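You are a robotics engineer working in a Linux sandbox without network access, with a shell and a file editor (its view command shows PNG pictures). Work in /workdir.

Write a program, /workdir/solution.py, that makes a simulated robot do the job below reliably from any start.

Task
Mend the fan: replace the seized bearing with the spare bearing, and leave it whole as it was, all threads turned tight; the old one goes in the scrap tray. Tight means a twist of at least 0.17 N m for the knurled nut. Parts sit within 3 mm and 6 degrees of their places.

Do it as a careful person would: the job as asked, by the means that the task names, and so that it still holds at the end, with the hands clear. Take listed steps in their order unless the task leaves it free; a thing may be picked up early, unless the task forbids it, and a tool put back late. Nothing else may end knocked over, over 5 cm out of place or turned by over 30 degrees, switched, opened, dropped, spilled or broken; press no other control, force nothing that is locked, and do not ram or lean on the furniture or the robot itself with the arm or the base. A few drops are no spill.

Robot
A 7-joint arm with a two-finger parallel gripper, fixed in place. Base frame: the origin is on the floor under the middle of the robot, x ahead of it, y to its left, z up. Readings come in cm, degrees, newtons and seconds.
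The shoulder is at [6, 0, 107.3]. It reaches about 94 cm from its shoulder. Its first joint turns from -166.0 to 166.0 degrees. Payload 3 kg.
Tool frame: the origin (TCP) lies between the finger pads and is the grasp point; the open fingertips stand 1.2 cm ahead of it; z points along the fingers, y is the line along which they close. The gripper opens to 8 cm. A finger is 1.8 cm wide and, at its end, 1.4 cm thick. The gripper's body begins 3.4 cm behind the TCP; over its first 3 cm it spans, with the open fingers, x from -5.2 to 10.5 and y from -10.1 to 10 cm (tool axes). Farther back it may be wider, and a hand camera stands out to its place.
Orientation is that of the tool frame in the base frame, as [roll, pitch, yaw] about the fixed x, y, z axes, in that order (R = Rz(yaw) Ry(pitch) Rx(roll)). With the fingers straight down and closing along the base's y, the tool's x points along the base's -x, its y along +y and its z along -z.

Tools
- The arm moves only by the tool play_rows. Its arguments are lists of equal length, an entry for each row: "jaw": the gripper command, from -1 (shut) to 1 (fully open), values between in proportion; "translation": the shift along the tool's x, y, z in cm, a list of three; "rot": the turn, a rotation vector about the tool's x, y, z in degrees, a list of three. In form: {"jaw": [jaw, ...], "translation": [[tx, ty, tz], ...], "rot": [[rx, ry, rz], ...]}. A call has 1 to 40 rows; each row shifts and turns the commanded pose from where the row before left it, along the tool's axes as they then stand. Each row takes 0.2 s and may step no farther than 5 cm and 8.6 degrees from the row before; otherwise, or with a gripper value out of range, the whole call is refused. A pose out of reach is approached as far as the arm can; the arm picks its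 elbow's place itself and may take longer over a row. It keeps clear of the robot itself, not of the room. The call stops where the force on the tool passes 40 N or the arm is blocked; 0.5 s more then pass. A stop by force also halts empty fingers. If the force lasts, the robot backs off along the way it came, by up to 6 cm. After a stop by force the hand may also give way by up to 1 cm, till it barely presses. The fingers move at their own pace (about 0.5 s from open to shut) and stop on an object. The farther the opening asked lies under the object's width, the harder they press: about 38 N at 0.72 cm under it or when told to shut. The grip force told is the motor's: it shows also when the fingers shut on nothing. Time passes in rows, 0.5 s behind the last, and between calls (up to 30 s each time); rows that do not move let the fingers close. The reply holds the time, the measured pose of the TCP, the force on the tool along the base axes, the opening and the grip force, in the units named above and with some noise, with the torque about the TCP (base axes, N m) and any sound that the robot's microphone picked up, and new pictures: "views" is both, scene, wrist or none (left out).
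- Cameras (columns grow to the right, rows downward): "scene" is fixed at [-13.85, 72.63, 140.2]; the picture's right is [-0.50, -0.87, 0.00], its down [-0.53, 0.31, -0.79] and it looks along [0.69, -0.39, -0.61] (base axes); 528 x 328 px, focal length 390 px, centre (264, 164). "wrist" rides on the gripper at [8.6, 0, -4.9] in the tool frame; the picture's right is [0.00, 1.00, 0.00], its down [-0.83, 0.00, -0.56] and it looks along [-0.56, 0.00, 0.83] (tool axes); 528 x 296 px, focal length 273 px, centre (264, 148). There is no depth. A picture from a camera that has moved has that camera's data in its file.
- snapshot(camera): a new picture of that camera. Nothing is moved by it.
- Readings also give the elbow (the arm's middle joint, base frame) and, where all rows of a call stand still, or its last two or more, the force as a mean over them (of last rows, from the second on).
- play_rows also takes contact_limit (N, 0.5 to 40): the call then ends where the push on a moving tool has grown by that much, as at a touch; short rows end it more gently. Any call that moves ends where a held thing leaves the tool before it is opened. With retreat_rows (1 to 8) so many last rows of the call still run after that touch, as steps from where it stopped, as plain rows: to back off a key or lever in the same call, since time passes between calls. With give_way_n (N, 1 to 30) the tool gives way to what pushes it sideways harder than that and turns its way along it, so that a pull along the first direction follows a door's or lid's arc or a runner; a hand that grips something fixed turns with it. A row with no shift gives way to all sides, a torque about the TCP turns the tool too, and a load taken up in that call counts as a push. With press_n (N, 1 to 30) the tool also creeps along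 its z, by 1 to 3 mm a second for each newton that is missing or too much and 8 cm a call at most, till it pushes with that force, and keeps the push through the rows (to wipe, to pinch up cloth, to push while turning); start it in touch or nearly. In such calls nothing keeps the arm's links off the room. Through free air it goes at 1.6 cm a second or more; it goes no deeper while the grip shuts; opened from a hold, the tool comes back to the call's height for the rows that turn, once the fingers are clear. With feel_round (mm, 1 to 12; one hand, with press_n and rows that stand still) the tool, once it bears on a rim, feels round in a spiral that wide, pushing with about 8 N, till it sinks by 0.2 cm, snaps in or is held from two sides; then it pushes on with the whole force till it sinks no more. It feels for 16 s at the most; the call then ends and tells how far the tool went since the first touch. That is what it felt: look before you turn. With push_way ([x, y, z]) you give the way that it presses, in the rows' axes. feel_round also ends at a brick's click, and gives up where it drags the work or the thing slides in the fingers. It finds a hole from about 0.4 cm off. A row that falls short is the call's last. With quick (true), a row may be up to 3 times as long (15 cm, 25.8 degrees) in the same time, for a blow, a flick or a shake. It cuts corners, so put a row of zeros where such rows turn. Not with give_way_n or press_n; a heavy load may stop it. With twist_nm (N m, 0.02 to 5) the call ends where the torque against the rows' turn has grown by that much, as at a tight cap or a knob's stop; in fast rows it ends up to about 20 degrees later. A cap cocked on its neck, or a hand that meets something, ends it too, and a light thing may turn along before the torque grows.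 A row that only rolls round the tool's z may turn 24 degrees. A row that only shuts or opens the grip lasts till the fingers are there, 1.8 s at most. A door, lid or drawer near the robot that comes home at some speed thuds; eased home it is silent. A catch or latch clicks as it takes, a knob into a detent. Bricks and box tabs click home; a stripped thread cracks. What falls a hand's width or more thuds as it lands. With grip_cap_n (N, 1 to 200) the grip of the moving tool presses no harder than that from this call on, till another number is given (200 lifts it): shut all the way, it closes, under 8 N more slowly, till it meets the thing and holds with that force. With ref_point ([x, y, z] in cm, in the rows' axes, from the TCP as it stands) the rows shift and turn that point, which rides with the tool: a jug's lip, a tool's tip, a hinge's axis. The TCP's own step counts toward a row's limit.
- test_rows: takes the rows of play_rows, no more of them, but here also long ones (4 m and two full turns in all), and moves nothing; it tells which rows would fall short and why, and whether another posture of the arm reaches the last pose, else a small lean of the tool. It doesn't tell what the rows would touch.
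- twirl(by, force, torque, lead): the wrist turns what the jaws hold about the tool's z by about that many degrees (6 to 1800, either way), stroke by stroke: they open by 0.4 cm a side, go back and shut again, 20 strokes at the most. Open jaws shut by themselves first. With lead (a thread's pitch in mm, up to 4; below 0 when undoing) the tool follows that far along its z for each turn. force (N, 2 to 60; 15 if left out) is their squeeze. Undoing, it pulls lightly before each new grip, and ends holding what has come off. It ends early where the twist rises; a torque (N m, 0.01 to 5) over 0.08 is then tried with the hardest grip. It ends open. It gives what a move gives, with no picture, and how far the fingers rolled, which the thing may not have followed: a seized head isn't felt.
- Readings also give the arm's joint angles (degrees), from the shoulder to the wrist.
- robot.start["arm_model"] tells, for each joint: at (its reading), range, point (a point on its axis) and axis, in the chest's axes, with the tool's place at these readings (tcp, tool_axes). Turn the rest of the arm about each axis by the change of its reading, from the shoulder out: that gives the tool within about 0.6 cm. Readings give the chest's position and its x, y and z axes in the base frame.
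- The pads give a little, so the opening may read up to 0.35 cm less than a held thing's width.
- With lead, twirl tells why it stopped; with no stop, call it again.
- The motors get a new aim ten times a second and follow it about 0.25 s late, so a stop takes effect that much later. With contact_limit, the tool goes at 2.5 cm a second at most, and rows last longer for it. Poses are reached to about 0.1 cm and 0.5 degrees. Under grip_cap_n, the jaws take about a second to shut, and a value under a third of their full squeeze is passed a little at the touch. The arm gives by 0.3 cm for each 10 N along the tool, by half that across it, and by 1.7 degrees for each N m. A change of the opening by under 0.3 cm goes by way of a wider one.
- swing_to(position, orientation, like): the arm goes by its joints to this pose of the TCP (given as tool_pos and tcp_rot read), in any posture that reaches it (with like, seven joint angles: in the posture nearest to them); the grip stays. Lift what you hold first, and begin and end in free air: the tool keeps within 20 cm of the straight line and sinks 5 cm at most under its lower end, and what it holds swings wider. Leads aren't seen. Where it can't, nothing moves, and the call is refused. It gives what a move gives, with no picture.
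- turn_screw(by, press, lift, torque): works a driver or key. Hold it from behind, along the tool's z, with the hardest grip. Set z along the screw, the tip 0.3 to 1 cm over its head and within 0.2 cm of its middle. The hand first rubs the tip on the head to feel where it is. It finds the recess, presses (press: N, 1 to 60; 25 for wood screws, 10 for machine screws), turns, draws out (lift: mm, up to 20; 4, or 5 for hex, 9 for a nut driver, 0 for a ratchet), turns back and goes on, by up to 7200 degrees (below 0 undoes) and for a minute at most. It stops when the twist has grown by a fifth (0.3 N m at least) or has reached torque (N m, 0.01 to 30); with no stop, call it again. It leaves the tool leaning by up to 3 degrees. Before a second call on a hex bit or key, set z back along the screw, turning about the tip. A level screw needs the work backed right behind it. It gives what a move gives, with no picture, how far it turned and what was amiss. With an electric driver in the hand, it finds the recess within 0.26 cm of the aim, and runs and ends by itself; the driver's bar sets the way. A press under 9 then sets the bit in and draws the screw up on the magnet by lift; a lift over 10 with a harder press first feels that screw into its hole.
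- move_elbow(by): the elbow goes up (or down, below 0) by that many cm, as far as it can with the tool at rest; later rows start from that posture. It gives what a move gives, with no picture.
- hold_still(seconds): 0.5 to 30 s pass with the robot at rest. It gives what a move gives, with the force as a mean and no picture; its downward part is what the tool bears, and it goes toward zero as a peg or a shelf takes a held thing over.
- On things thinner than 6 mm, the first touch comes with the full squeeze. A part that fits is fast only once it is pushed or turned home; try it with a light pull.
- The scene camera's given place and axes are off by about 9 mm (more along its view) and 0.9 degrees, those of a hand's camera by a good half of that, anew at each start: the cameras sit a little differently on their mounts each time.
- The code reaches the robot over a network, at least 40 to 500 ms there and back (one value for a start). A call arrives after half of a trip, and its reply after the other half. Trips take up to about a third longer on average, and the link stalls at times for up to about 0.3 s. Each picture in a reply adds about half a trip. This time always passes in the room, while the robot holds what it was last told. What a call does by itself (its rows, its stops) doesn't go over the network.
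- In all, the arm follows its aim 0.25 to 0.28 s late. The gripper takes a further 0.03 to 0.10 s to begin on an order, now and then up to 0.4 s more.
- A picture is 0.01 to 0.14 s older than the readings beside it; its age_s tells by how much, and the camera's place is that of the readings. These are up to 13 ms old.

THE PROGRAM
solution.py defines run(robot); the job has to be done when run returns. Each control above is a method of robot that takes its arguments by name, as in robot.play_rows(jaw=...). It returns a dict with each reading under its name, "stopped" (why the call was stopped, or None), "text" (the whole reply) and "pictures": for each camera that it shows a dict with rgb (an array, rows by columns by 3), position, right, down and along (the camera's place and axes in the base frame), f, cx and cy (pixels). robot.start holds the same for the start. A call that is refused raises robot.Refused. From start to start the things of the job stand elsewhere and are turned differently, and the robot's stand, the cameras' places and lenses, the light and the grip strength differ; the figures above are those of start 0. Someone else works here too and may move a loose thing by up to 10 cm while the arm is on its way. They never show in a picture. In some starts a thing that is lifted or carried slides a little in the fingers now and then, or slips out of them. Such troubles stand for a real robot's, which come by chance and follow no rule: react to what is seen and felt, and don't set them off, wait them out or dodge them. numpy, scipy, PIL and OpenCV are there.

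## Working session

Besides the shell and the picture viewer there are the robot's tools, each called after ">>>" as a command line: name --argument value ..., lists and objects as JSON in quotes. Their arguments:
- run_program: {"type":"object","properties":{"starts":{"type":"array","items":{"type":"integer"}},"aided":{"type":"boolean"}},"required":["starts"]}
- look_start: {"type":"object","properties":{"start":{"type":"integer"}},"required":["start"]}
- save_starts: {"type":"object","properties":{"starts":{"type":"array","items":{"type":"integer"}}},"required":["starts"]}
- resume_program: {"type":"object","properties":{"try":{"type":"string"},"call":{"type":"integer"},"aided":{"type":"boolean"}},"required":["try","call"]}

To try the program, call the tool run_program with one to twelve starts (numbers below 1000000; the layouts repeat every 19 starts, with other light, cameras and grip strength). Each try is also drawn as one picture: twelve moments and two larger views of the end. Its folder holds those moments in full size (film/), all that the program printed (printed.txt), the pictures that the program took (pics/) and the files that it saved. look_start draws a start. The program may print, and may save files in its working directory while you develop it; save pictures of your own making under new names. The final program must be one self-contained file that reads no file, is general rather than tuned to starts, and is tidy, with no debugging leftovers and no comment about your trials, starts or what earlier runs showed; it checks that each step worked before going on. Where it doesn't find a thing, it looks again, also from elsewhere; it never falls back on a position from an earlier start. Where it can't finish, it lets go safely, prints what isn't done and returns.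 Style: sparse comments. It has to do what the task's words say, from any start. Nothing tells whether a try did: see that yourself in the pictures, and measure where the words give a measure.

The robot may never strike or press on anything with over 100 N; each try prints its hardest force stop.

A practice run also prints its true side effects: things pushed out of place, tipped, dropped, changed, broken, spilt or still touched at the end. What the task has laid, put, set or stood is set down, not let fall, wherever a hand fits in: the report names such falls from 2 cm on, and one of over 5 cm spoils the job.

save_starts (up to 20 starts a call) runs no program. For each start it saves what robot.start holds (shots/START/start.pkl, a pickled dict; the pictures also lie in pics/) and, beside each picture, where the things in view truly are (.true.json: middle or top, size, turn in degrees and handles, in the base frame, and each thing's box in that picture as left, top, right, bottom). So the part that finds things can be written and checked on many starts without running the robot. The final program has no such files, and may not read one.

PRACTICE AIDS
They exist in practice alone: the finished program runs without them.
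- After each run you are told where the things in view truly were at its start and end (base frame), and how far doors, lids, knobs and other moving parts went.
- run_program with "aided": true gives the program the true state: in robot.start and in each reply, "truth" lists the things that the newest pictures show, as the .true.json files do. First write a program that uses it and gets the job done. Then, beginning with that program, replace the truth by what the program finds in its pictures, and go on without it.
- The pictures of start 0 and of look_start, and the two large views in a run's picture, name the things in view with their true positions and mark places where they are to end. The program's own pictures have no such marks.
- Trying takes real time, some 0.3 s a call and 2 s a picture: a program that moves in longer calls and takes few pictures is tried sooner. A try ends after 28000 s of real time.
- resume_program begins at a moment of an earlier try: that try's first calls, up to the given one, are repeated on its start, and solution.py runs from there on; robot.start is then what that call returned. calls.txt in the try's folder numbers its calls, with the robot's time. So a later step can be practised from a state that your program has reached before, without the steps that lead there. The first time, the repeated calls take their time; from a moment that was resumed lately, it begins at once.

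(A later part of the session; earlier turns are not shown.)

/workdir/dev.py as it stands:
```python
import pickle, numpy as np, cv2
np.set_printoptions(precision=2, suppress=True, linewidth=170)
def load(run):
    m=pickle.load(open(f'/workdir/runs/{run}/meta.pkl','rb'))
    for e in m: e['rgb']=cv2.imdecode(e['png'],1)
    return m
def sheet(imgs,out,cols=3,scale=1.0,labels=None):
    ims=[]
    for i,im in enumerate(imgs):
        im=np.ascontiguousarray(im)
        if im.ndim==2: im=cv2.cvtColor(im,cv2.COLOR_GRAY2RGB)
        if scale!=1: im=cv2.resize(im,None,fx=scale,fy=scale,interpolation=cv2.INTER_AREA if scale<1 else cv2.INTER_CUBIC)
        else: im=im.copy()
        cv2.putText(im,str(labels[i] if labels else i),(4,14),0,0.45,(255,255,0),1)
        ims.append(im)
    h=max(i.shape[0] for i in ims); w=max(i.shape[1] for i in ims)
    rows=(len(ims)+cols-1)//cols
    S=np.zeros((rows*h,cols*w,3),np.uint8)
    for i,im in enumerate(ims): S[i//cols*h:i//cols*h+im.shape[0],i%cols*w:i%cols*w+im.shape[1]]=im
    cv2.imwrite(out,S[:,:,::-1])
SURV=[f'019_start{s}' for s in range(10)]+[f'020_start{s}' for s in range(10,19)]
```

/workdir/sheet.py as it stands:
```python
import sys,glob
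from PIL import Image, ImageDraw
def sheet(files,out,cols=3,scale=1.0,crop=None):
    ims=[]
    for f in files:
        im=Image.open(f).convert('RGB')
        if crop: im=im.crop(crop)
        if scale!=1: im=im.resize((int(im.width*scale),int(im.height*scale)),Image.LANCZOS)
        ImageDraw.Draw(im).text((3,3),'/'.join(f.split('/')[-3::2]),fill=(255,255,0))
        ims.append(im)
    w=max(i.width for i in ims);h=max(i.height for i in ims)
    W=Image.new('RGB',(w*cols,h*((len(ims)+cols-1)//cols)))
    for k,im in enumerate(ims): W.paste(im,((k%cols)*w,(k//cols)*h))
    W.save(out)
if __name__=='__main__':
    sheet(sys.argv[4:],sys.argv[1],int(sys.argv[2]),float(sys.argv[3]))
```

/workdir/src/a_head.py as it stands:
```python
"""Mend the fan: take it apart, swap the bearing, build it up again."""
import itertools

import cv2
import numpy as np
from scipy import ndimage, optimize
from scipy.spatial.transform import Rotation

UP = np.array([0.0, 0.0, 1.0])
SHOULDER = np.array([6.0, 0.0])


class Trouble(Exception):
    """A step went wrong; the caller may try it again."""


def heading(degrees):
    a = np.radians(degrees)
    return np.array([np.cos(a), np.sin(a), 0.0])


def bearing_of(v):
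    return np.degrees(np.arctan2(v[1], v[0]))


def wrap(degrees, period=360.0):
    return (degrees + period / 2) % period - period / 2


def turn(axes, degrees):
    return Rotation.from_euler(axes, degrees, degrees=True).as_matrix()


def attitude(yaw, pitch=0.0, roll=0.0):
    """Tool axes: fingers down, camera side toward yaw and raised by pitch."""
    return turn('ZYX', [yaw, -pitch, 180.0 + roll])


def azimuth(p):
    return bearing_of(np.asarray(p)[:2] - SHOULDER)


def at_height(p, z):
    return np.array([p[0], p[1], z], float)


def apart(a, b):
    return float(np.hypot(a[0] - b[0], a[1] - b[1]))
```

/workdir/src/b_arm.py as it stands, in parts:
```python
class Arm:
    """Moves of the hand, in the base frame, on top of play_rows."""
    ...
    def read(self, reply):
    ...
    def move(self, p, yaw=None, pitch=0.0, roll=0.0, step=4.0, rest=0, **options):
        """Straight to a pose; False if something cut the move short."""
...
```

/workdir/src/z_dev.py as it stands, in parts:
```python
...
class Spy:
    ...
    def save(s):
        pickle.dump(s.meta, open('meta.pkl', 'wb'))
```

View /workdir/v/a.png

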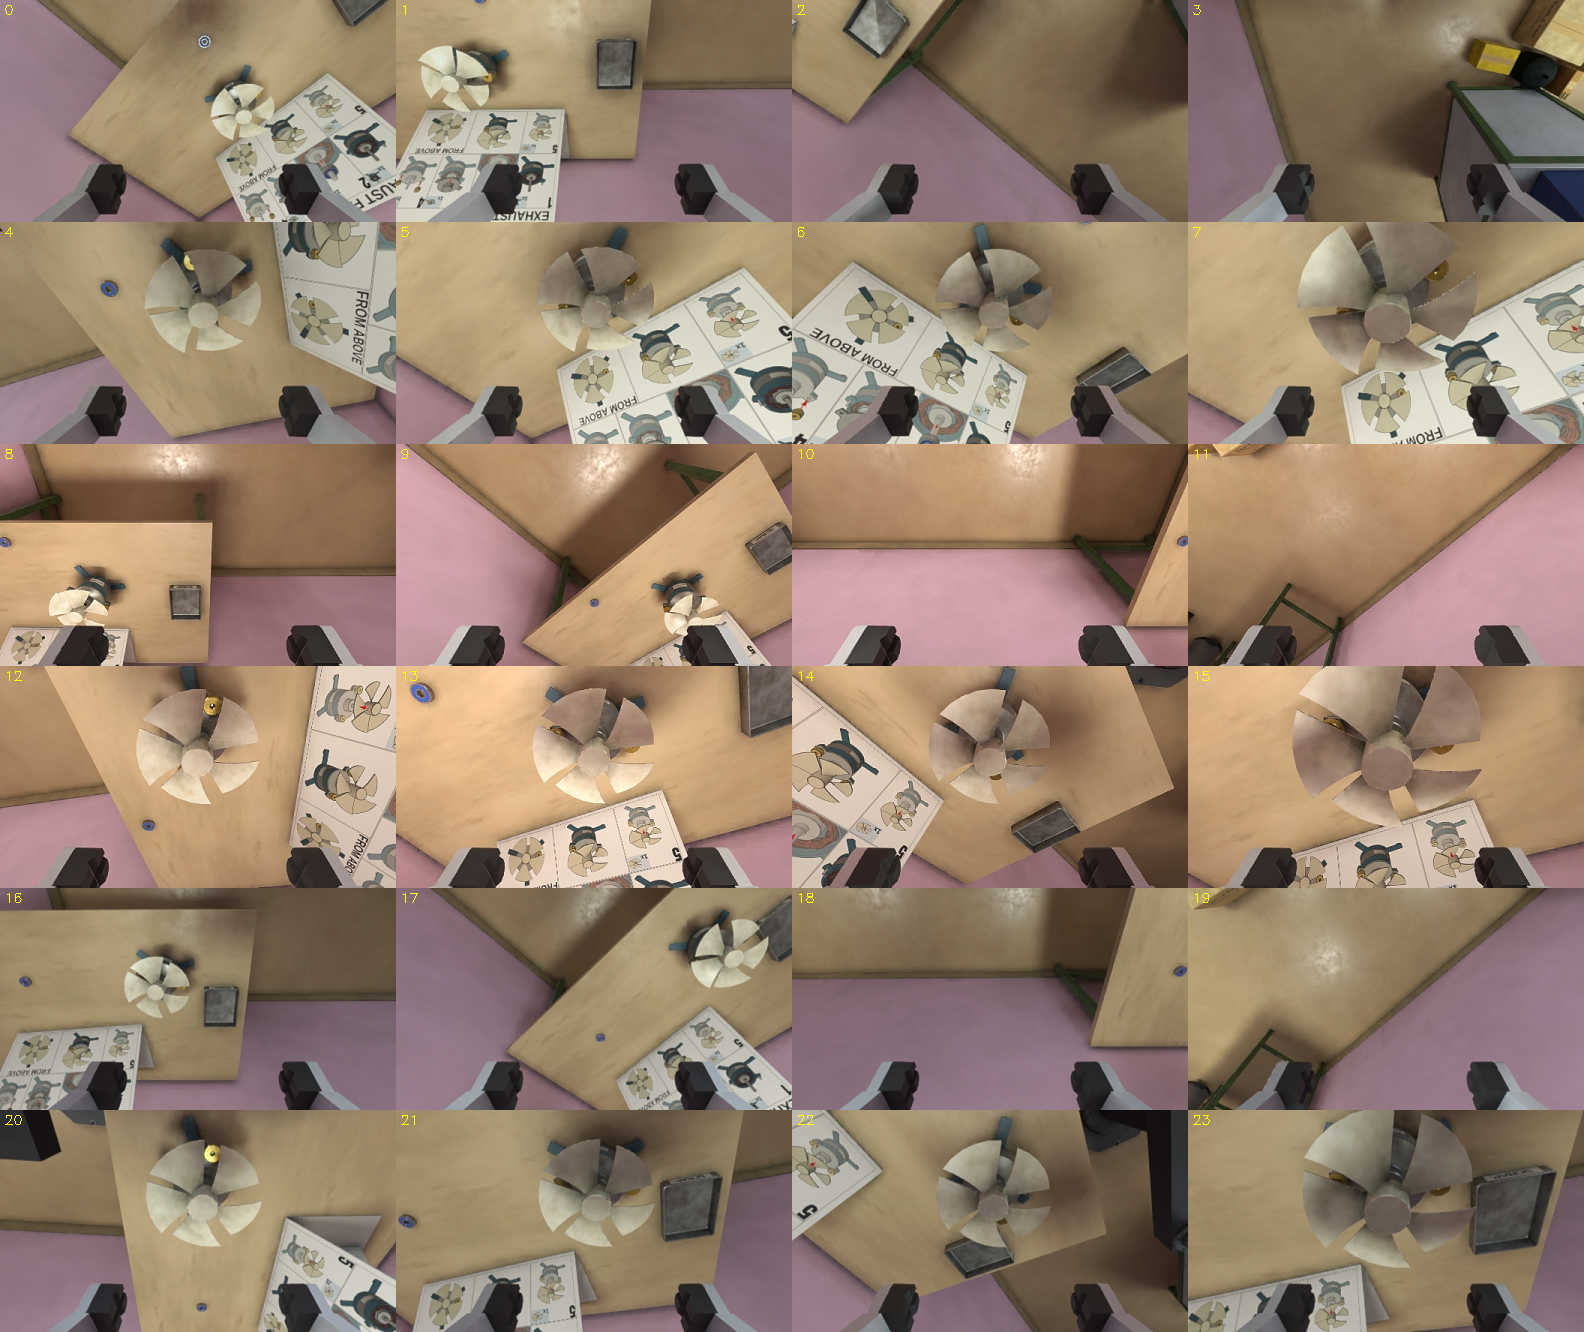

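```bash
cd /workdir && cat > src/c_eye.py <<'E'


LENS = np.array([[0.0, -0.8264, -0.5631], [1.0, 0.0, 0.0], [0.0, -0.5631, 0.8264]])  # camera axes in the tool


def sample(image, uv):
    """Bilinear values at pixel places of any shape."""
    flat = uv.reshape(-1, 2).astype(np.float32)
    n = len(flat)
    grid = np.resize(flat, (-(-n // 512), 512, 2))
    values = cv2.remap(image, grid, None, cv2.INTER_LINEAR, borderMode=cv2.BORDER_REPLICATE)
    return values.reshape(-1, *image.shape[2:])[:n].reshape(uv.shape[:-1] + image.shape[2:])


def summit(profile):
    i = int(np.argmax(profile[1:-1])) + 1
    a, b, c = profile[i - 1:i + 2]
    return i + float(np.clip(0.5 * (a - c) / min(a - 2 * b + c, -1e-9), -1, 1))


class Mount:
    """Where the hand camera truly sits on the tool."""

    def __init__(self):
        self.x = np.array([8.6, 0.0, -4.93, 0.0, 0.0, 0.0])

    @staticmethod
    def axes(x):
        return LENS @ Rotation.from_rotvec(x[3:], degrees=True).as_matrix()

    def calibrate(self, views):
        """Fit the mount to features shared by the views and to the open fingertips."""
        first, second, a, b = matched_rays(views)
        if len(a) < 40:
            raise Trouble('too little texture in view to calibrate the hand camera')
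        tools = np.array([v.p for v in views])
        axes = np.array([v.R for v in views])
        f, centre = views[0].f, views[0].centre
        tips = fingertip_marks(views)

        def epipolar(x):
            c, r = tools + axes @ x[:3], axes @ self.axes(x)
            base = c[second] - c[first]
            ra, rb = np.einsum('nij,nj->ni', r[first], a), np.einsum('nij,nj->ni', r[second], b)
            la = np.einsum('nji,nj->ni', r[first], np.cross(base, rb))[:, :2]
            lb = np.einsum('nji,nj->ni', r[second], np.cross(base, ra))[:, :2]
            return f * np.sum(ra * np.cross(base, rb), 1) / np.sqrt(np.sum(la ** 2 + lb ** 2, 1) + 1e-9)

        def fingers(x):
            marks = np.array([[-0.68, -4.018, 1.124], [0.5, -4.6, 1.238], [-0.68, 4.018, 1.124], [0.5, 4.6, 1.238]])
            q = (marks - x[:3]) @ self.axes(x)
            return (f * q[:, :2] / q[:, 2:] + centre)[range(4), [0, 1, 0, 1]] - tips

        x = self.x
        for gate, scale in ((20.0, 3.0), (4.0, 1.0), (1.5, 0.3)):
            good = np.abs(epipolar(x)) < gate

            def misfit(x):
                e = epipolar(x)[good] / scale
                e = np.sign(e) * np.sqrt(np.log1p(e ** 2)) * scale
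                return np.concatenate([e, 2.5 * fingers(x), 0.05 * (x - self.x)])
            x = optimize.least_squares(misfit, x).x
        if good.sum() < 30 or np.abs(fingers(x)).max() > 2.5:
            raise Trouble('the hand camera would not calibrate')
        self.x = x
        return triangulate(views, first[good], second[good], a[good], b[good])


def matched_rays(views):
    pairs = []
    for (i, one), (j, other) in itertools.combinations(enumerate(views), 2):
        (ra, da), (rb, db) = one.features, other.features
        if min(len(ra), len(rb)) > 5 and np.linalg.norm(one.c - other.c) > 3.0:
            pairs += [(i, j, *ra[m.queryIdx], *rb[m.trainIdx]) for m, rival in cv2.BFMatcher().knnMatch(da, db, k=2)
                      if m.distance < 0.8 * rival.distance]
    pairs = np.array(pairs).reshape(-1, 8)
    return pairs[:, 0].astype(int), pairs[:, 1].astype(int), pairs[:, 2:5], pairs[:, 5:]


def triangulate(views, first, second, a, b):
    c, r = np.array([v.c for v in views]), np.array([v.axes for v in views])
    a, b = np.einsum('nij,nj->ni', r[first], a), np.einsum('nij,nj->ni', r[second], b)
    normal = np.cross(a, b)
    square = np.sum(normal ** 2, 1)
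    along = np.sum(np.cross(c[second] - c[first], b) * normal, 1) / np.maximum(square, 1e-9)
    sound = (square > 0.03 * np.sum(a ** 2, 1) * np.sum(b ** 2, 1)) & (along > 5)
    return (c[first] + along[:, None] * a)[sound]


def fingertip_marks(views):
    """Inner column and top row of the left and of the right pad."""
    grey = np.mean([v.rgb.mean(2) for v in views if v.width > 7.8], 0)
    top_of_band, columns = int(0.66 * len(grey)), grey.shape[1]
    marks = []
    for side in (1, -1):
        half = ndimage.gaussian_filter(grey[top_of_band:, ::side][:, :columns // 2], 0.7)
        labels, count = ndimage.label(half < 0.55 * np.median(half[:15, 100:]))
        if not count:
            raise Trouble('the fingertips are not to be seen')
        rows, cols = np.nonzero(labels == 1 + np.argmax(np.bincount(labels.ravel())[1:]))
        top = max(rows.min(), 5)
        inner = int(np.clip(cols[rows < top + 45].max(), 30, columns // 2 - 8))
        down, across = np.gradient(half)
        row = top - 5 + np.mean([summit(-down[top - 5:top + 6, c]) for c in range(inner - 24, inner - 11)])
        edge = [summit(across[r, inner - 6:inner + 6]) for r in range(top + 12, min(top + 34, len(half)))]
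        column = inner - 6 + ndimage.uniform_filter1d(np.array(edge), 5).max()
        marks += [column if side > 0 else columns - 1 - column, top_of_band + row]
    return np.array(marks)


class View:
    """A picture of the hand camera, placed by the tool's pose and the mount."""

    def __init__(self, reply, mount):
        picture = reply['pictures']['wrist']
        self.mount = mount
        self.rgb = np.asarray(picture['rgb'], np.uint8)
        self.f = picture['f']
        self.centre = np.array([picture['cx'], picture['cy']]) - 0.5
        self.p = np.array(reply['tool_pos'], float)
        self.R = np.array([picture['right'], picture['down'], picture['along']], float).T @ LENS.T
        self.width = reply['grip_width']

    @property
    def c(self):
        return self.p + self.R @ self.mount.x[:3]

    @property
    def axes(self):
        return self.R @ Mount.axes(self.mount.x)

    def project(self, points):
        q = (np.asarray(points, float) - self.c) @ self.axes
        return self.f * q[..., :2] / np.maximum(q[..., 2:], 0.05) + self.centre

    def on_level(self, uv, z):
        uv = np.asarray(uv, float)
        rays = np.concatenate([(uv - self.centre) / self.f, np.ones(uv.shape[:-1] + (1,))], -1) @ self.axes.T
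        return self.c + rays * (z - self.c[2]) / np.minimum(rays[..., 2:], -1e-3)

    def outline(self, solids, grow=0):
        """Mask of convex solids, each given by its corners."""
        mask = np.zeros(self.rgb.shape[:2], np.uint8)
        for corners in solids:
            cv2.fillConvexPoly(mask, cv2.convexHull(np.clip(self.project(corners), -4e3, 4e3).round().astype(np.int32)), 1)
        return cv2.dilate(mask, np.ones((2 * grow + 1,) * 2, np.uint8)) > 0

    @cached_property
    def clear(self):
        """1 where the picture shows neither a finger nor its own border."""
        sections = ((1.25, 0.65, 1.5), (0.8, 0.95, 1.7), (-1.0, 1.1, 2.1), (-2.2, 1.2, 3.4))
        fingers = [np.array([[x, side * (self.width / 2 + y), z] for z, half, thick in pair
                             for x in (-half, half) for y in (0.0, thick)]) @ self.R.T + self.p
                   for side in (-1, 1) for pair in zip(sections, sections[1:])]
        clear = ~self.outline(fingers, 3)
        clear[:2], clear[-2:], clear[:, :2], clear[:, -2:] = False, False, False, False
        return clear.astype(np.float32)

    @cached_property
    def features(self):
        grey = cv2.cvtColor(self.rgb, cv2.COLOR_RGB2GRAY)
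        mask = np.full(grey.shape, 255, np.uint8)
        mask[int(0.7 * len(grey)):, 60:200] = mask[int(0.7 * len(grey)):, -200:-60] = 0
        sift = cv2.SIFT_create(1500, contrastThreshold=0.02, enable_precise_upscale=True)
        keys, looks = sift.detectAndCompute(grey, mask)
        if not keys:
            return np.zeros((0, 3)), None
        uv = (np.array([k.pt for k in keys]) - self.centre) / self.f
        return np.c_[uv, np.ones(len(uv))], np.sqrt(looks / looks.sum(1, keepdims=True))
E
sed -i 's/^import itertools$/import itertools\nfrom functools import cached_property/' src/a_head.py
cat >> dev.py <<'E'
import glob
def src(*names):
    return '\n'.join(open(f).read() for f in sorted(glob.glob('/workdir/src/[a-y]_*.py')) if not names or f.split('/')[-1][0] in names)
def mkview(G,e,mount):
    v=G['View'](dict(e['reply'],pictures={'wrist':dict(e['cam'],rgb=e['rgb'])}),mount); v.e=e; return v
def truth(m,name,i=None):
    out=None
    for e in (m if i is None else m[:i+1]):
        for t in e['reply'].get('truth',[]):
            if t['name']==name and 'centre' in t: out=t
    return out
E
cat > t1.py <<'E'
from dev import *
import time
exec(src())
np.set_printoptions(precision=3)
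X=pickle.load(open('v/X.pkl','rb')); maps=[]; out={}
for s in range(19):
    m=load(SURV[s]); mt=Mount(); V=[mkview(globals(),e,mt) for e in m[:9]]
    t=time.time()
    try: mt.calibrate(V[:5])
    except Trouble as e: print(e)
    x1=mt.x.copy(); P=mt.calibrate(V); out[s]=(mt.x,P)
    print(s,mt.x,x1-mt.x,(mt.x-X[s]) if s<10 else '',len(P),round(time.time()-t,1))
pickle.dump(out,open('v/cal.pkl','wb'))
E
python3 t1.py
```

```text
0 [ 8.479  0.079 -4.634  0.064 -0.339  0.057] [ 0.029 -0.003  0.012 -0.148  0.015  0.   ] [ 0.012 -0.002  0.     0.002  0.012 -0.016] 614 0.9
1 [ 9.203 -0.39  -5.632  0.188  0.357  0.538] [-0.012  0.023 -0.002  0.041 -0.079  0.062] [ 0.008 -0.001 -0.011 -0.     0.016 -0.008] 262 0.6
2 [ 9.161  0.269 -4.572 -0.307 -0.023  0.223] [-0.004  0.04  -0.004  0.028 -0.152  0.102] [-0.002  0.005 -0.002  0.006 -0.006  0.024] 150 0.5
3 [ 8.902  0.479 -4.994 -0.388  0.172 -0.457] [ 0.008  0.025  0.008 -0.069 -0.086  0.09 ] [ 0.01   0.01   0.007 -0.06  -0.016  0.072] 249 0.7
the hand camera would not calibrate
4 [ 8.495 -0.286 -4.651  0.233 -0.552 -0.213] [ 0.105  0.286 -0.279 -0.233  0.552  0.213] [-0.016  0.005  0.01   0.004  0.001  0.009] 255 0.7
5 [ 9.477  0.375 -5.813  0.353  0.1    0.557] [-0.001 -0.007 -0.001  0.004  0.038 -0.021] [-0.021  0.004  0.004  0.042 -0.033  0.018] 504 0.7
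6 [ 8.903  0.155 -5.233 -0.24  -0.231 -0.438] [ 0.004  0.02  -0.001 -0.013 -0.072  0.06 ] [-0.016 -0.02   0.004  0.041  0.066 -0.063] 388 0.7
the hand camera would not calibrate
7 [ 8.181  0.369 -3.745 -0.262  0.11   0.047] [ 0.419 -0.369 -1.185  0.262 -0.11  -0.047] [-0.002  0.016 -0.001  0.009 -0.048  0.061] 135 0.6
8 [ 7.662  0.7   -4.27  -0.082  0.018  0.22 ] [-0.     0.012  0.    -0.01  -0.024  0.065] [ 0.003 -0.004  0.002 -0.018  0.023 -0.035] 464 0.7
9 [ 8.599 -0.151 -4.722 -0.29  -0.351 -0.709] [ 0.004  0.053 -0.008  0.029 -0.189  0.182] [-0.004  0.018  0.01  -0.014 -0.063  0.049] 386 0.7
10 [ 9.488  0.015 -5.604  0.68   0.413  0.124] [ 0.015  0.011  0.027 -0.158 -0.031  0.051]  251 0.7
11 [ 8.518 -0.099 -5.713 -0.247 -0.606  0.144] [-0.016  0.047 -0.003  0.059 -0.179  0.139]  654 0.7
12 [ 9.001  0.105 -4.833 -0.094  0.347  0.112] [-0.007  0.023  0.014 -0.051 -0.072  0.082]  553 0.7
13 [ 9.237 -0.014 -5.193  0.614  0.068  0.032] [-0.021  0.1   -0.032  0.198 -0.387  0.211]  218 0.6
14 [ 7.869  0.012 -4.292  0.192  0.051  0.053] [ 0.011 -0.     0.014 -0.114  0.013  0.024]  111 0.6
15 [ 8.505  0.196 -4.832  0.152 -0.381 -0.301] [-0.016 -0.006 -0.025  0.159  0.036 -0.027]  467 0.7
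16 [ 8.912 -0.188 -5.499 -0.005 -0.326  0.049] [-0.008  0.043  0.004  0.001 -0.163  0.097]  247 0.7
17 [ 8.891 -0.569 -5.56  -0.329  0.379  0.653] [-0.019  0.025 -0.031  0.19  -0.08   0.098]  239 0.6
18 [ 8.891  0.655 -5.411 -0.569 -0.769  0.758] [-0.002 -0.016 -0.001  0.011  0.07  -0.024]  391 0.6
```

```bash
cd /workdir && cat > t2.py <<'E'
from dev import *
import warnings; warnings.simplefilter('ignore')
exec(src())
cal=pickle.load(open('v/cal.pkl','rb')); maps=[]
for s in range(19):
    m=load(SURV[s]); mt=Mount(); mt.x=cal[s][0]; V=[mkview(globals(),e,mt) for e in m[:9]]
    fan=truth(m,'fan impeller')['centre']
    xs,ys=np.meshgrid(np.arange(-52,52,.33)+fan[0],np.arange(52,-52,-.33)+fan[1])
    G=np.stack([xs,ys,0*xs+74],-1); L=[]
    for v in V:
        uv=v.project(G); c=sample(v.rgb,uv).astype(np.float32); c[sample(v.clear,uv)<.99]=np.nan; L.append(c)
    M=np.nan_to_num(np.nanmedian(L,0)).astype(np.uint8)
    px=lambda p:(int((p[0]-fan[0]+52)/.33),int((52-p[1]+fan[1])/.33))
    cv2.circle(M,px((6,0)),5,(255,0,0),-1)
    for p in cal[s][1]: cv2.circle(M,px(p),1,(255,0,0) if p[2]>76 else (0,255,0) if p[2]>72 else (0,0,255),-1)
    maps.append(M)
sheet(maps,'v/a.png',5)
E
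python3 t2.py
```

```text
(no output)
```

View /workdir/v/a.png

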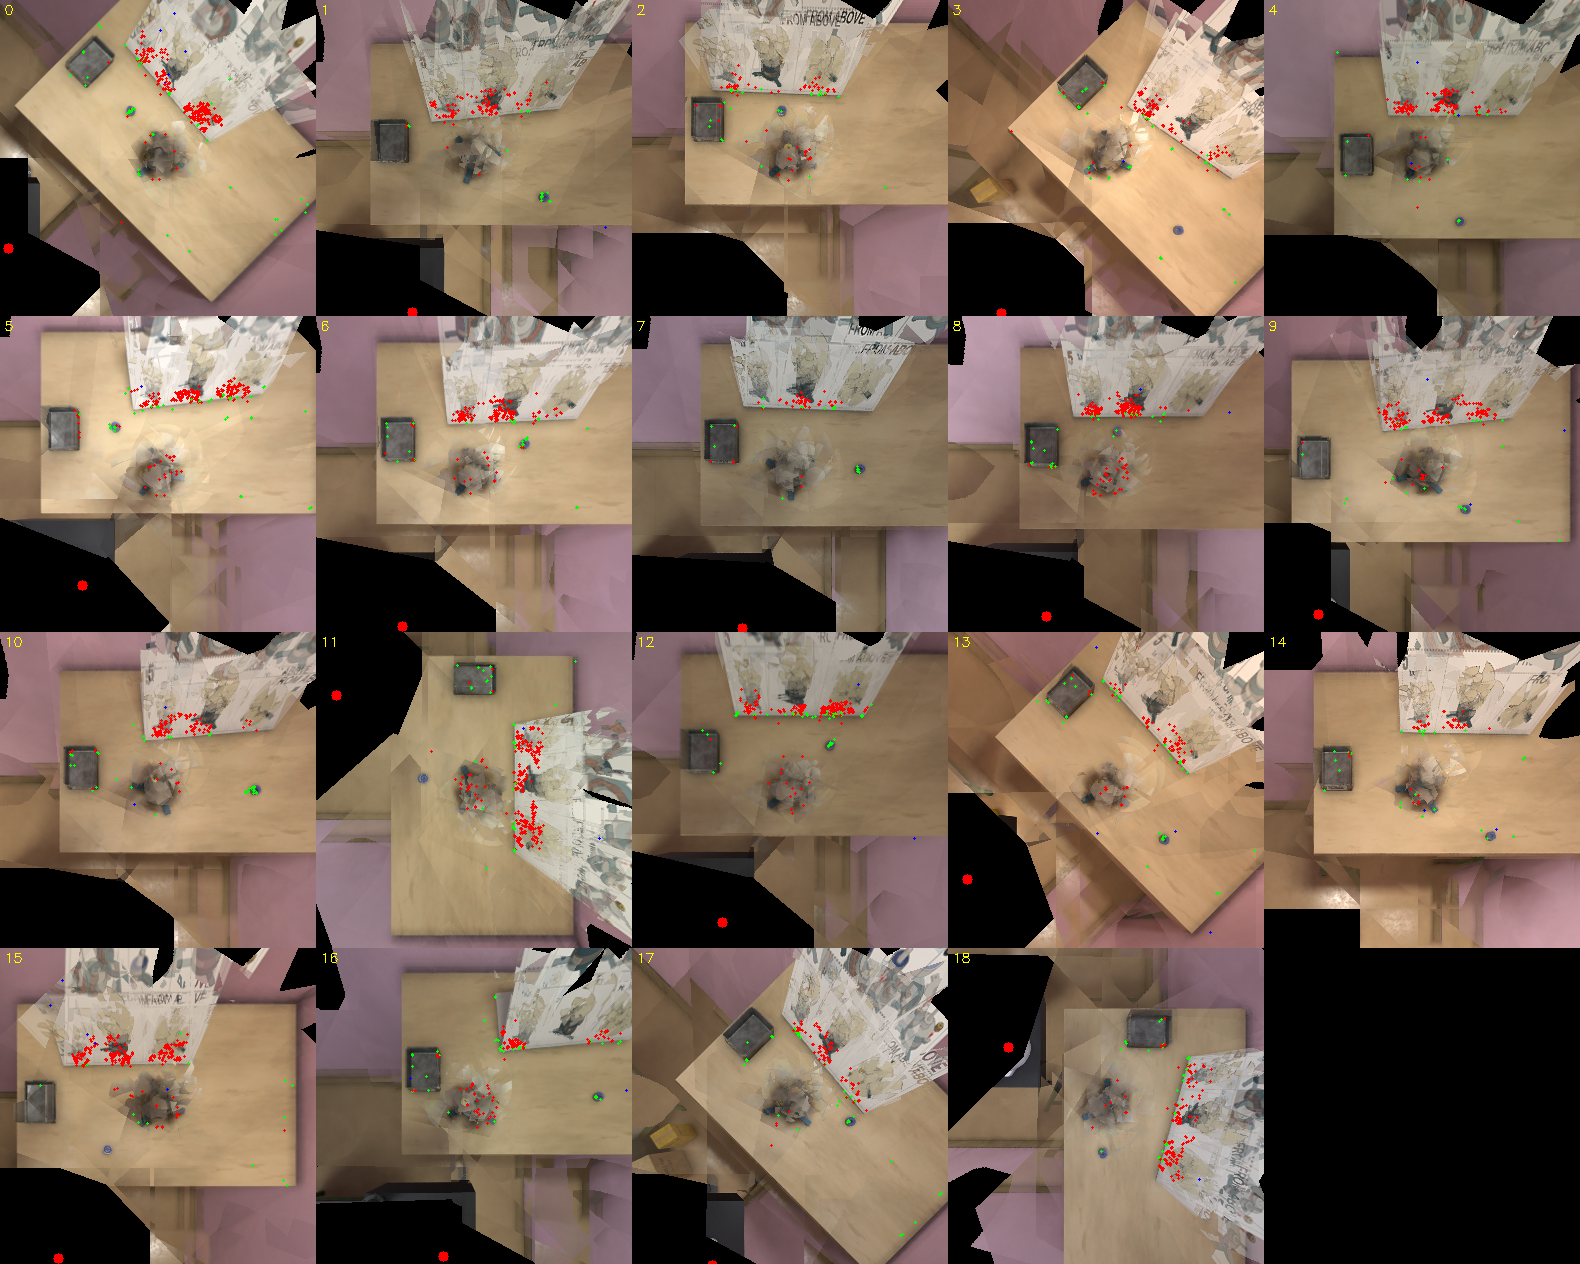

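```bash
cd /workdir && cat > exp.py <<'E'
def run(robot):
    robot=Spy(robot); a=Arm(robot)
    a.move(at_height(a.p,120))
    robot.tag='sweep'
    azs=list(np.linspace(-50,94,7))
    if azimuth(a.p)>22: azs.reverse()
    for az in azs:
        while abs(az-azimuth(a.p))>50:
            m=azimuth(a.p)+np.sign(az-azimuth(a.p))*45
            a.move(at_height(SHOULDER,122)+40*heading(m),m+180,3)
        a.move(at_height(SHOULDER,122)+40*heading(az),az+180,3,rest=1,views='wrist')
    fan=np.array(robot.truth['fan impeller']['centre'])
    az=azimuth(fan)
    while abs(az-azimuth(a.p))>50:
        m=azimuth(a.p)+np.sign(az-azimuth(a.p))*45
        a.move(at_height(SHOULDER,118)+42*heading(m),m+180,0)
    robot.tag='fan'
    for dy in (-80,-40,0,40,80):
        a.move(at_height(fan,104)+4*heading(az+180+dy),az+180+dy,rest=1,views='wrist')
    robot.tag='hub'
    for dy in (60,-30):
        a.move(at_height(fan,96),az+180+dy,rest=1,views='wrist')
    robot.save()
E
cat src/a_head.py src/b_arm.py src/z_dev.py exp.py > solution.py
```

```text
(no output)
```

>>> run_program --starts '[19,20,21,22,23,26,30,32,33,35,36,37]' --aided true

```text
start 19: the program ran to its end; ended at 38 s after 16 calls; force stops 0; side effects: none; picture: runs/021_start19/film.png
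truly, at the start (base frame, cm): exhaust fan motor middle [55.0, 31.8, 80.3], turned 10.0 degrees; end shield middle [55.3, 30.0, 81.5], turned 10.0 degrees; spare bearing middle [46.1, 45.2, 74.4], turned 171.0 degrees; knurled nut middle [50.1, 29.1, 81.4], turned 10.0 degrees; knurled nut middle [60.5, 31.0, 81.4], turned 10.0 degrees; fan impeller middle [55.3, 30.0, 86.2], turned 10.0 degrees; tray top [32.5, 60.8, 74.4], turned -45.0 degrees; scrap tray middle [32.5, 60.8, 75.2], turned -45.0 degrees
truly, at the end (base frame, cm): exhaust fan motor middle [55.0, 31.8, 80.3], turned 10.0 degrees; end shield middle [55.3, 30.0, 81.5], turned 10.0 degrees; spare bearing middle [46.1, 45.2, 74.4], turned 171.0 degrees; knurled nut middle [50.1, 29.1, 81.4], turned 10.0 degrees; knurled nut middle [60.5, 31.0, 81.4], turned 10.0 degrees; fan impeller middle [55.3, 30.0, 86.2], turned 10.0 degrees; tray top [32.5, 60.8, 74.4], turned -45.0 degrees; fan leaflet middle [65.2, 57.4, 87.3], turned -49.0 degrees; scrap tray middle [32.5, 60.8, 75.2], turned -45.0 degrees

start 20: the program ran to its end; ended at 38 s after 18 calls; force stops 0; side effects: none; picture: runs/021_start20/film.png
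truly, at the start (base frame, cm): exhaust fan motor middle [28.0, 51.4, 80.3], turned -79.0 degrees; end shield middle [26.2, 51.1, 81.5], turned -79.0 degrees; spare bearing middle [48.8, 38.1, 74.4], turned 22.0 degrees; fan impeller middle [26.2, 51.1, 86.2], turned -79.0 degrees
truly, at the end (base frame, cm): exhaust fan motor middle [28.0, 51.4, 80.3], turned -79.0 degrees; end shield middle [26.2, 51.1, 81.5], turned -79.0 degrees; spare bearing middle [48.8, 38.1, 74.4], turned 22.0 degrees; knurled nut middle [25.2, 56.3, 81.4], turned -79.0 degrees; knurled nut middle [27.2, 45.9, 81.4], turned -79.0 degrees; fan impeller middle [26.2, 51.1, 86.2], turned -79.0 degrees; tray top [0.0, 56.0, 74.4], turned 0.0 degrees; fan leaflet middle [32.1, 74.4, 87.3], turned 6.0 degrees; scrap tray middle [0.0, 56.0, 75.2], turned 0.0 degrees

start 21: the program ran to its end; ended at 48 s after 18 calls; force stops 0; side effects: none; picture: runs/021_start21/film.png
truly, at the start (base frame, cm): exhaust fan motor middle [36.4, 56.1, 80.3], turned 10.0 degrees; end shield middle [36.7, 54.3, 81.5], turned 10.0 degrees; spare bearing middle [33.9, 69.5, 74.4], turned 27.0 degrees; knurled nut middle [31.5, 53.4, 81.4], turned 10.0 degrees; knurled nut middle [41.9, 55.3, 81.4], turned 10.0 degrees; fan impeller middle [36.7, 54.3, 86.2], turned 10.0 degrees; tray top [10.0, 66.0, 74.4], turned 0.0 degrees
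truly, at the end (base frame, cm): exhaust fan motor middle [36.4, 56.1, 80.3], turned 10.0 degrees; end shield middle [36.7, 54.3, 81.5], turned 10.0 degrees; spare bearing middle [33.9, 69.5, 74.4], turned 27.0 degrees; knurled nut middle [31.5, 53.4, 81.4], turned 10.0 degrees; knurled nut middle [41.9, 55.3, 81.4], turned 10.0 degrees; fan impeller middle [36.7, 54.3, 86.2], turned 10.0 degrees; fan leaflet middle [32.7, 84.9, 87.3], turned -2.0 degrees

start 22: the program ran to its end; ended at 38 s after 17 calls; force stops 0; side effects: none; picture: runs/021_start22/film.png
truly, at the start (base frame, cm): exhaust fan motor middle [42.0, 50.8, 80.3], turned -115.0 degrees; end shield middle [40.3, 51.5, 81.5], turned -115.0 degrees; spare bearing middle [63.7, 27.7, 74.4], turned 96.0 degrees; knurled nut middle [42.6, 56.4, 81.4], turned -115.0 degrees; knurled nut middle [38.1, 46.7, 81.4], turned -115.0 degrees; fan impeller middle [40.3, 51.5, 86.2], turned -115.0 degrees; tray top [32.5, 74.9, 74.4], turned -45.0 degrees
truly, at the end (base frame, cm): exhaust fan motor middle [42.0, 50.8, 80.3], turned -115.0 degrees; end shield middle [40.3, 51.5, 81.5], turned -115.0 degrees; spare bearing middle [63.7, 27.7, 74.4], turned 96.0 degrees; knurled nut middle [42.6, 56.4, 81.4], turned -115.0 degrees; knurled nut middle [38.1, 46.7, 81.4], turned -115.0 degrees; fan impeller middle [40.3, 51.5, 86.2], turned -115.0 degrees; tray top [32.5, 74.9, 74.4], turned -45.0 degrees; scrap tray middle [32.5, 74.9, 75.2], turned -45.0 degrees; fan leaflet middle [69.7, 64.3, 87.3], turned -35.0 degrees

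start 23: the program ran to its end; ended at 40 s after 18 calls; force stops 0; side effects: none; picture: runs/021_start23/film.png
truly, at the start (base frame, cm): exhaust fan motor middle [30.5, 57.2, 80.3], turned 22.0 degrees; end shield middle [31.2, 55.5, 81.5], turned 22.0 degrees; spare bearing middle [43.4, 34.5, 74.4], turned 2.0 degrees; knurled nut middle [26.2, 53.5, 81.4], turned 22.0 degrees; knurled nut middle [36.1, 57.5, 81.4], turned 22.0 degrees; fan impeller middle [31.2, 55.5, 86.2], turned 22.0 degrees; tray top [10.0, 56.0, 74.4], turned 0.0 degrees
truly, at the end (base frame, cm): exhaust fan motor middle [30.5, 57.2, 80.3], turned 22.0 degrees; end shield middle [31.2, 55.5, 81.5], turned 22.0 degrees; spare bearing middle [43.4, 34.5, 74.4], turned 2.0 degrees; knurled nut middle [26.2, 53.5, 81.4], turned 22.0 degrees; knurled nut middle [36.1, 57.5, 81.4], turned 22.0 degrees; fan impeller middle [31.2, 55.5, 86.2], turned 22.0 degrees; tray top [10.0, 56.0, 74.4], turned 0.0 degrees; fan leaflet middle [41.1, 78.8, 87.3], turned 0.0 degrees; scrap tray middle [10.0, 56.0, 75.2], turned 0.0 degrees

start 26: the program ran to its end; ended at 38 s after 17 calls; force stops 0; side effects: none; picture: runs/021_start26/film.png
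truly, at the start (base frame, cm): exhaust fan motor middle [23.2, 52.0, 80.3], turned -58.0 degrees; end shield middle [21.6, 51.1, 81.5], turned -58.0 degrees; spare bearing middle [44.2, 52.6, 74.4], turned -169.0 degrees; knurled nut middle [18.8, 55.6, 81.4], turned -58.0 degrees; knurled nut middle [24.4, 46.6, 81.4], turned -58.0 degrees; fan impeller middle [21.6, 51.1, 86.2], turned -58.0 degrees; tray top [0.0, 61.0, 74.4], turned 0.0 degrees; scrap tray middle [0.0, 61.0, 75.2], turned 0.0 degrees; fan leaflet middle [27.8, 81.7, 87.3], turned -2.0 degrees
truly, at the end (base frame, cm): exhaust fan motor middle [23.2, 52.0, 80.3], turned -58.0 degrees; end shield middle [21.6, 51.1, 81.5], turned -58.0 degrees; spare bearing middle [44.2, 52.6, 74.4], turned -169.0 degrees; knurled nut middle [18.8, 55.6, 81.4], turned -58.0 degrees; knurled nut middle [24.4, 46.6, 81.4], turned -58.0 degrees; fan impeller middle [21.6, 51.1, 86.2], turned -58.0 degrees; tray top [0.0, 61.0, 74.4], turned 0.0 degrees; scrap tray middle [0.0, 61.0, 75.2], turned 0.0 degrees; fan leaflet middle [27.8, 81.7, 87.3], turned -2.0 degrees

start 30: the program ran to its end; ended at 39 s after 17 calls; force stops 0; side effects: none; picture: runs/021_start30/film.png
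truly, at the start (base frame, cm): exhaust fan motor middle [53.2, -31.4, 80.3], turned -94.0 degrees; end shield middle [51.4, -31.2, 81.5], turned -94.0 degrees; spare bearing middle [34.8, -27.2, 74.4], turned 13.0 degrees; knurled nut middle [51.8, -26.0, 81.4], turned -94.0 degrees; knurled nut middle [51.0, -36.5, 81.4], turned -94.0 degrees; fan impeller middle [51.4, -31.2, 86.2], turned -94.0 degrees; tray top [51.0, 5.0, 74.4], turned -90.0 degrees
truly, at the end (base frame, cm): exhaust fan motor middle [53.2, -31.4, 80.3], turned -94.0 degrees; end shield middle [51.4, -31.2, 81.5], turned -94.0 degrees; spare bearing middle [34.8, -27.2, 74.4], turned 13.0 degrees; knurled nut middle [51.8, -26.0, 81.4], turned -94.0 degrees; knurled nut middle [51.0, -36.5, 81.4], turned -94.0 degrees; fan impeller middle [51.4, -31.2, 86.2], turned -94.0 degrees; fan leaflet middle [74.1, -30.4, 87.3], turned -90.0 degrees; scrap tray middle [51.0, 5.0, 75.2], turned -90.0 degrees

start 32: the program ran to its end; ended at 37 s after 17 calls; force stops 0; side effects: none; picture: runs/021_start32/film.png
truly, at the start (base frame, cm): exhaust fan motor middle [51.8, 31.5, 80.3], turned -6.0 degrees; end shield middle [51.6, 29.7, 81.5], turned -6.0 degrees; spare bearing middle [70.3, 13.5, 74.4], turned 157.0 degrees; knurled nut middle [46.3, 30.2, 81.4], turned -6.0 degrees; knurled nut middle [56.9, 29.2, 81.4], turned -6.0 degrees; fan impeller middle [51.6, 29.7, 86.2], turned -6.0 degrees; tray top [39.6, 60.8, 74.4], turned -45.0 degrees
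truly, at the end (base frame, cm): exhaust fan motor middle [51.8, 31.5, 80.3], turned -6.0 degrees; end shield middle [51.6, 29.7, 81.5], turned -6.0 degrees; spare bearing middle [70.3, 13.5, 74.4], turned 157.0 degrees; knurled nut middle [46.3, 30.2, 81.4], turned -6.0 degrees; fan impeller middle [51.6, 29.7, 86.2], turned -6.0 degrees; tray top [39.6, 60.8, 74.4], turned -45.0 degrees; fan leaflet middle [71.5, 56.8, 87.3], turned -48.0 degrees; scrap tray middle [39.6, 60.8, 75.2], turned -45.0 degrees

start 33: the program ran to its end; ended at 40 s after 18 calls; force stops 0; side effects: none; picture: runs/021_start33/film.png
truly, at the start (base frame, cm): exhaust fan motor middle [38.7, 71.5, 80.3], turned -30.0 degrees; end shield middle [37.8, 69.9, 81.5], turned -30.0 degrees; spare bearing middle [60.2, 54.5, 74.4], turned -162.0 degrees; knurled nut middle [33.2, 72.5, 81.4], turned -30.0 degrees; knurled nut middle [42.4, 67.3, 81.4], turned -30.0 degrees; fan impeller middle [37.8, 69.9, 86.2], turned -30.0 degrees; tray top [10.0, 76.0, 74.4], turned 0.0 degrees
truly, at the end (base frame, cm): exhaust fan motor middle [38.7, 71.5, 80.3], turned -30.0 degrees; end shield middle [37.8, 69.9, 81.5], turned -30.0 degrees; spare bearing middle [60.2, 54.5, 74.4], turned -162.0 degrees; knurled nut middle [33.2, 72.5, 81.4], turned -30.0 degrees; knurled nut middle [42.4, 67.3, 81.4], turned -30.0 degrees; fan impeller middle [37.8, 69.9, 86.2], turned -30.0 degrees; tray top [10.0, 76.0, 74.4], turned 0.0 degrees; fan leaflet middle [51.9, 97.8, 87.3], turned -1.0 degrees; scrap tray middle [10.0, 76.0, 75.2], turned 0.0 degrees

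start 35: the program ran to its end; ended at 40 s after 17 calls; force stops 0; side effects: none; picture: runs/021_start35/film.png
truly, at the start (base frame, cm): exhaust fan motor middle [16.3, 51.7, 80.3], turned -10.0 degrees; end shield middle [15.9, 49.9, 81.5], turned -10.0 degrees; spare bearing middle [56.3, 52.8, 74.4], turned -167.0 degrees; knurled nut middle [10.7, 50.9, 81.4], turned -10.0 degrees; knurled nut middle [21.2, 49.0, 81.4], turned -10.0 degrees; fan impeller middle [15.9, 49.9, 86.2], turned -10.0 degrees; tray top [0.0, 61.0, 74.4], turned 0.0 degrees; scrap tray middle [0.0, 61.0, 75.2], turned 0.0 degrees
truly, at the end (base frame, cm): exhaust fan motor middle [16.3, 51.7, 80.3], turned -10.0 degrees; end shield middle [15.9, 49.9, 81.5], turned -10.0 degrees; spare bearing middle [56.3, 52.8, 74.4], turned -167.0 degrees; knurled nut middle [10.7, 50.9, 81.4], turned -10.0 degrees; knurled nut middle [21.2, 49.0, 81.4], turned -10.0 degrees; fan impeller middle [15.9, 49.9, 86.2], turned -10.0 degrees; tray top [0.0, 61.0, 74.4], turned 0.0 degrees; scrap tray middle [0.0, 61.0, 75.2], turned 0.0 degrees; fan leaflet middle [44.6, 79.0, 87.3], turned 5.0 degrees

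start 36: the program ran to its end; ended at 39 s after 16 calls; force stops 2, the hardest at 40 N; side effects: none; picture: runs/021_start36/film.png
truly, at the start (base frame, cm): exhaust fan motor middle [32.0, 54.5, 80.3], turned -16.0 degrees; end shield middle [31.5, 52.8, 81.5], turned -16.0 degrees; spare bearing middle [51.0, 47.5, 74.4], turned -160.0 degrees; knurled nut middle [26.4, 54.2, 81.4], turned -16.0 degrees; knurled nut middle [36.6, 51.4, 81.4], turned -16.0 degrees; fan impeller middle [31.5, 52.8, 86.2], turned -16.0 degrees; tray top [18.4, 74.9, 74.4], turned -45.0 degrees; scrap tray middle [18.4, 74.9, 75.2], turned -45.0 degrees
truly, at the end (base frame, cm): exhaust fan motor middle [32.0, 54.5, 80.3], turned -16.0 degrees; end shield middle [31.5, 52.8, 81.5], turned -16.0 degrees; spare bearing middle [51.0, 47.5, 74.4], turned -160.0 degrees; knurled nut middle [26.4, 54.2, 81.4], turned -16.0 degrees; knurled nut middle [36.6, 51.4, 81.4], turned -16.0 degrees; fan impeller middle [31.5, 52.8, 86.2], turned -16.0 degrees; tray top [18.4, 74.9, 74.4], turned -45.0 degrees; fan leaflet middle [49.5, 72.4, 87.3], turned -50.0 degrees; scrap tray middle [18.4, 74.9, 75.2], turned -45.0 degrees

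start 37: the program ran to its end; ended at 44 s after 17 calls; force stops 0; side effects: none; picture: runs/021_start37/film.png
truly, at the start (base frame, cm): exhaust fan motor middle [39.5, -20.1, 80.3], turned -122.0 degrees; end shield middle [37.9, -19.1, 81.5], turned -122.0 degrees; spare bearing middle [36.7, -34.3, 74.4], turned 63.0 degrees; knurled nut middle [40.8, -14.6, 81.4], turned -122.0 degrees; knurled nut middle [35.1, -23.6, 81.4], turned -122.0 degrees; fan impeller middle [37.9, -19.1, 86.2], turned -122.0 degrees; tray top [51.0, 5.0, 74.4], turned -90.0 degrees; fan leaflet middle [68.8, -25.7, 87.3], turned -105.0 degrees; scrap tray middle [51.0, 5.0, 75.2], turned -90.0 degrees
truly, at the end (base frame, cm): exhaust fan motor middle [39.5, -20.1, 80.3], turned -122.0 degrees; end shield middle [37.9, -19.1, 81.5], turned -122.0 degrees; spare bearing middle [36.7, -34.3, 74.4], turned 63.0 degrees; knurled nut middle [40.8, -14.6, 81.4], turned -122.0 degrees; knurled nut middle [35.1, -23.6, 81.4], turned -122.0 degrees; fan impeller middle [37.9, -19.1, 86.2], turned -122.0 degrees; tray top [51.0, 5.0, 74.4], turned -90.0 degrees; fan leaflet middle [68.8, -25.7, 87.3], turned -105.0 degrees; scrap tray middle [51.0, 5.0, 75.2], turned -90.0 degrees
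```

```bash
cd /workdir && cut -c1-330 runs/021_start36/log.txt | head -12; python3 -c "
from dev import *
m=load('021_start36')
sheet([e['rgb'] for e in m[:8]],'v/a.png',4,0.7)"; python3 sheet.py v/b.png 4 0.7 $(ls runs/021_start36/film/* | head -8)
```

```text
1 4  t: 1.5 | p: [10.76, 54.53, 120.15] | r: [180.0, 0.0, -180.0] | f: [0.1, -0.3, -0.9] | M: [-0.02, 0.07, -0.02] | w: 8.0 | g: 0.0 
2 14 {'views': 'wrist'} t: 5.2 | p: [3.23, 39.89, 121.86] | r: [-179.8, -3.1, -85.9] | f: [-0.3, 0.3, 0.7] | M: [0.01, -0.02, 0.0] | w: 8.0 | g: 0.0 #1
3 6 {'views': 'wrist'} t: 7.5 | p: [19.68, 37.62, 122.01] | r: [179.5, -2.9, -110.1] | f: [-0.1, -0.3, 0.1] | M: [-0.01, -0.01, 0.0] | w: 8.0 | g: 0.0 #2
4 6 {'views': 'wrist'} t: 9.7 | p: [33.99, 28.75, 122.07] | r: [-179.7, -3.1, -134.1] | f: [-0.8, 0.4, -0.7] | M: [0.01, 0.0, -0.02] | w: 8.0 | g: 0.2 #3
5 6 {'views': 'wrist'} t: 12.0 | p: [43.07, 15.13, 121.94] | r: [179.7, -3.0, -157.9] | f: [-0.8, -0.6, 0.1] | M: [-0.01, -0.01, 0.03] | w: 8.0 | g: 0.2 #4
6 6 {'views': 'wrist'} t: 14.3 | p: [45.79, -1.48, 122.08] | r: [-179.8, -3.0, 178.1] | f: [-0.2, 0.3, 0.5] | M: [-0.04, -0.01, -0.04] | w: 8.0 | g: 0.0 #5
7 6 {'views': 'wrist'} t: 16.0 | p: [43.78, -9.53, 122.02] | r: [-179.9, -2.4, 165.9] | f: [0.1, 0.1, -0.3] | M: [-0.02, -0.04, -0.01] | w: 8.0 | g: 0.1 | stops so far: 1, the hardest at 40 N | stopped in row 4: the force on the tool passed its limit at 40 N (the readings are from after the stop); the commanded pose is now the m
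8 8 {'views': 'wrist'} t: 17.4 | p: [42.8, -11.13, 122.04] | r: [-179.0, -1.8, 162.1] | f: [2.2, 2.5, -1.0] | M: [-0.22, 0.16, 0.0] | w: 8.0 | g: 0.0 | stops so far: 2, the hardest at 40 N | stopped in row 3: the force on the tool passed its limit at 40 N (the readings are from after the stop); the commanded pose is now the meas
9 8  t: 20.0 | p: [42.69, 19.86, 118.24] | r: [179.1, -0.1, -151.2] | f: [0.2, -0.6, -0.2] | M: [0.08, 0.01, 0.02] | w: 8.0 | g: 0.0 | stops so far: 2, the hardest at 40 N 
10 11 {'views': 'wrist'} t: 23.2 | p: [27.86, 53.65, 104.32] | r: [179.8, -0.1, 164.0] | f: [-0.3, -0.3, -0.1] | M: [0.01, 0.0, -0.03] | w: 8.0 | g: 0.0 | stops so far: 2, the hardest at 40 N #8
11 7 {'views': 'wrist'} t: 25.6 | p: [27.8, 51.31, 103.85] | r: [-179.9, 0.0, -155.8] | f: [-0.8, -0.2, -0.1] | M: [0.02, -0.01, -0.03] | w: 8.0 | g: 0.1 | stops so far: 2, the hardest at 40 N #9
12 7 {'views': 'wrist'} t: 27.9 | p: [29.7, 49.25, 104.13] | r: [-180.0, 0.0, -116.0] | f: [0.3, -0.3, 0.4] | M: [-0.04, 0.02, 0.02] | w: 8.0 | g: 0.1 | stops so far: 2, the hardest at 40 N #10
```

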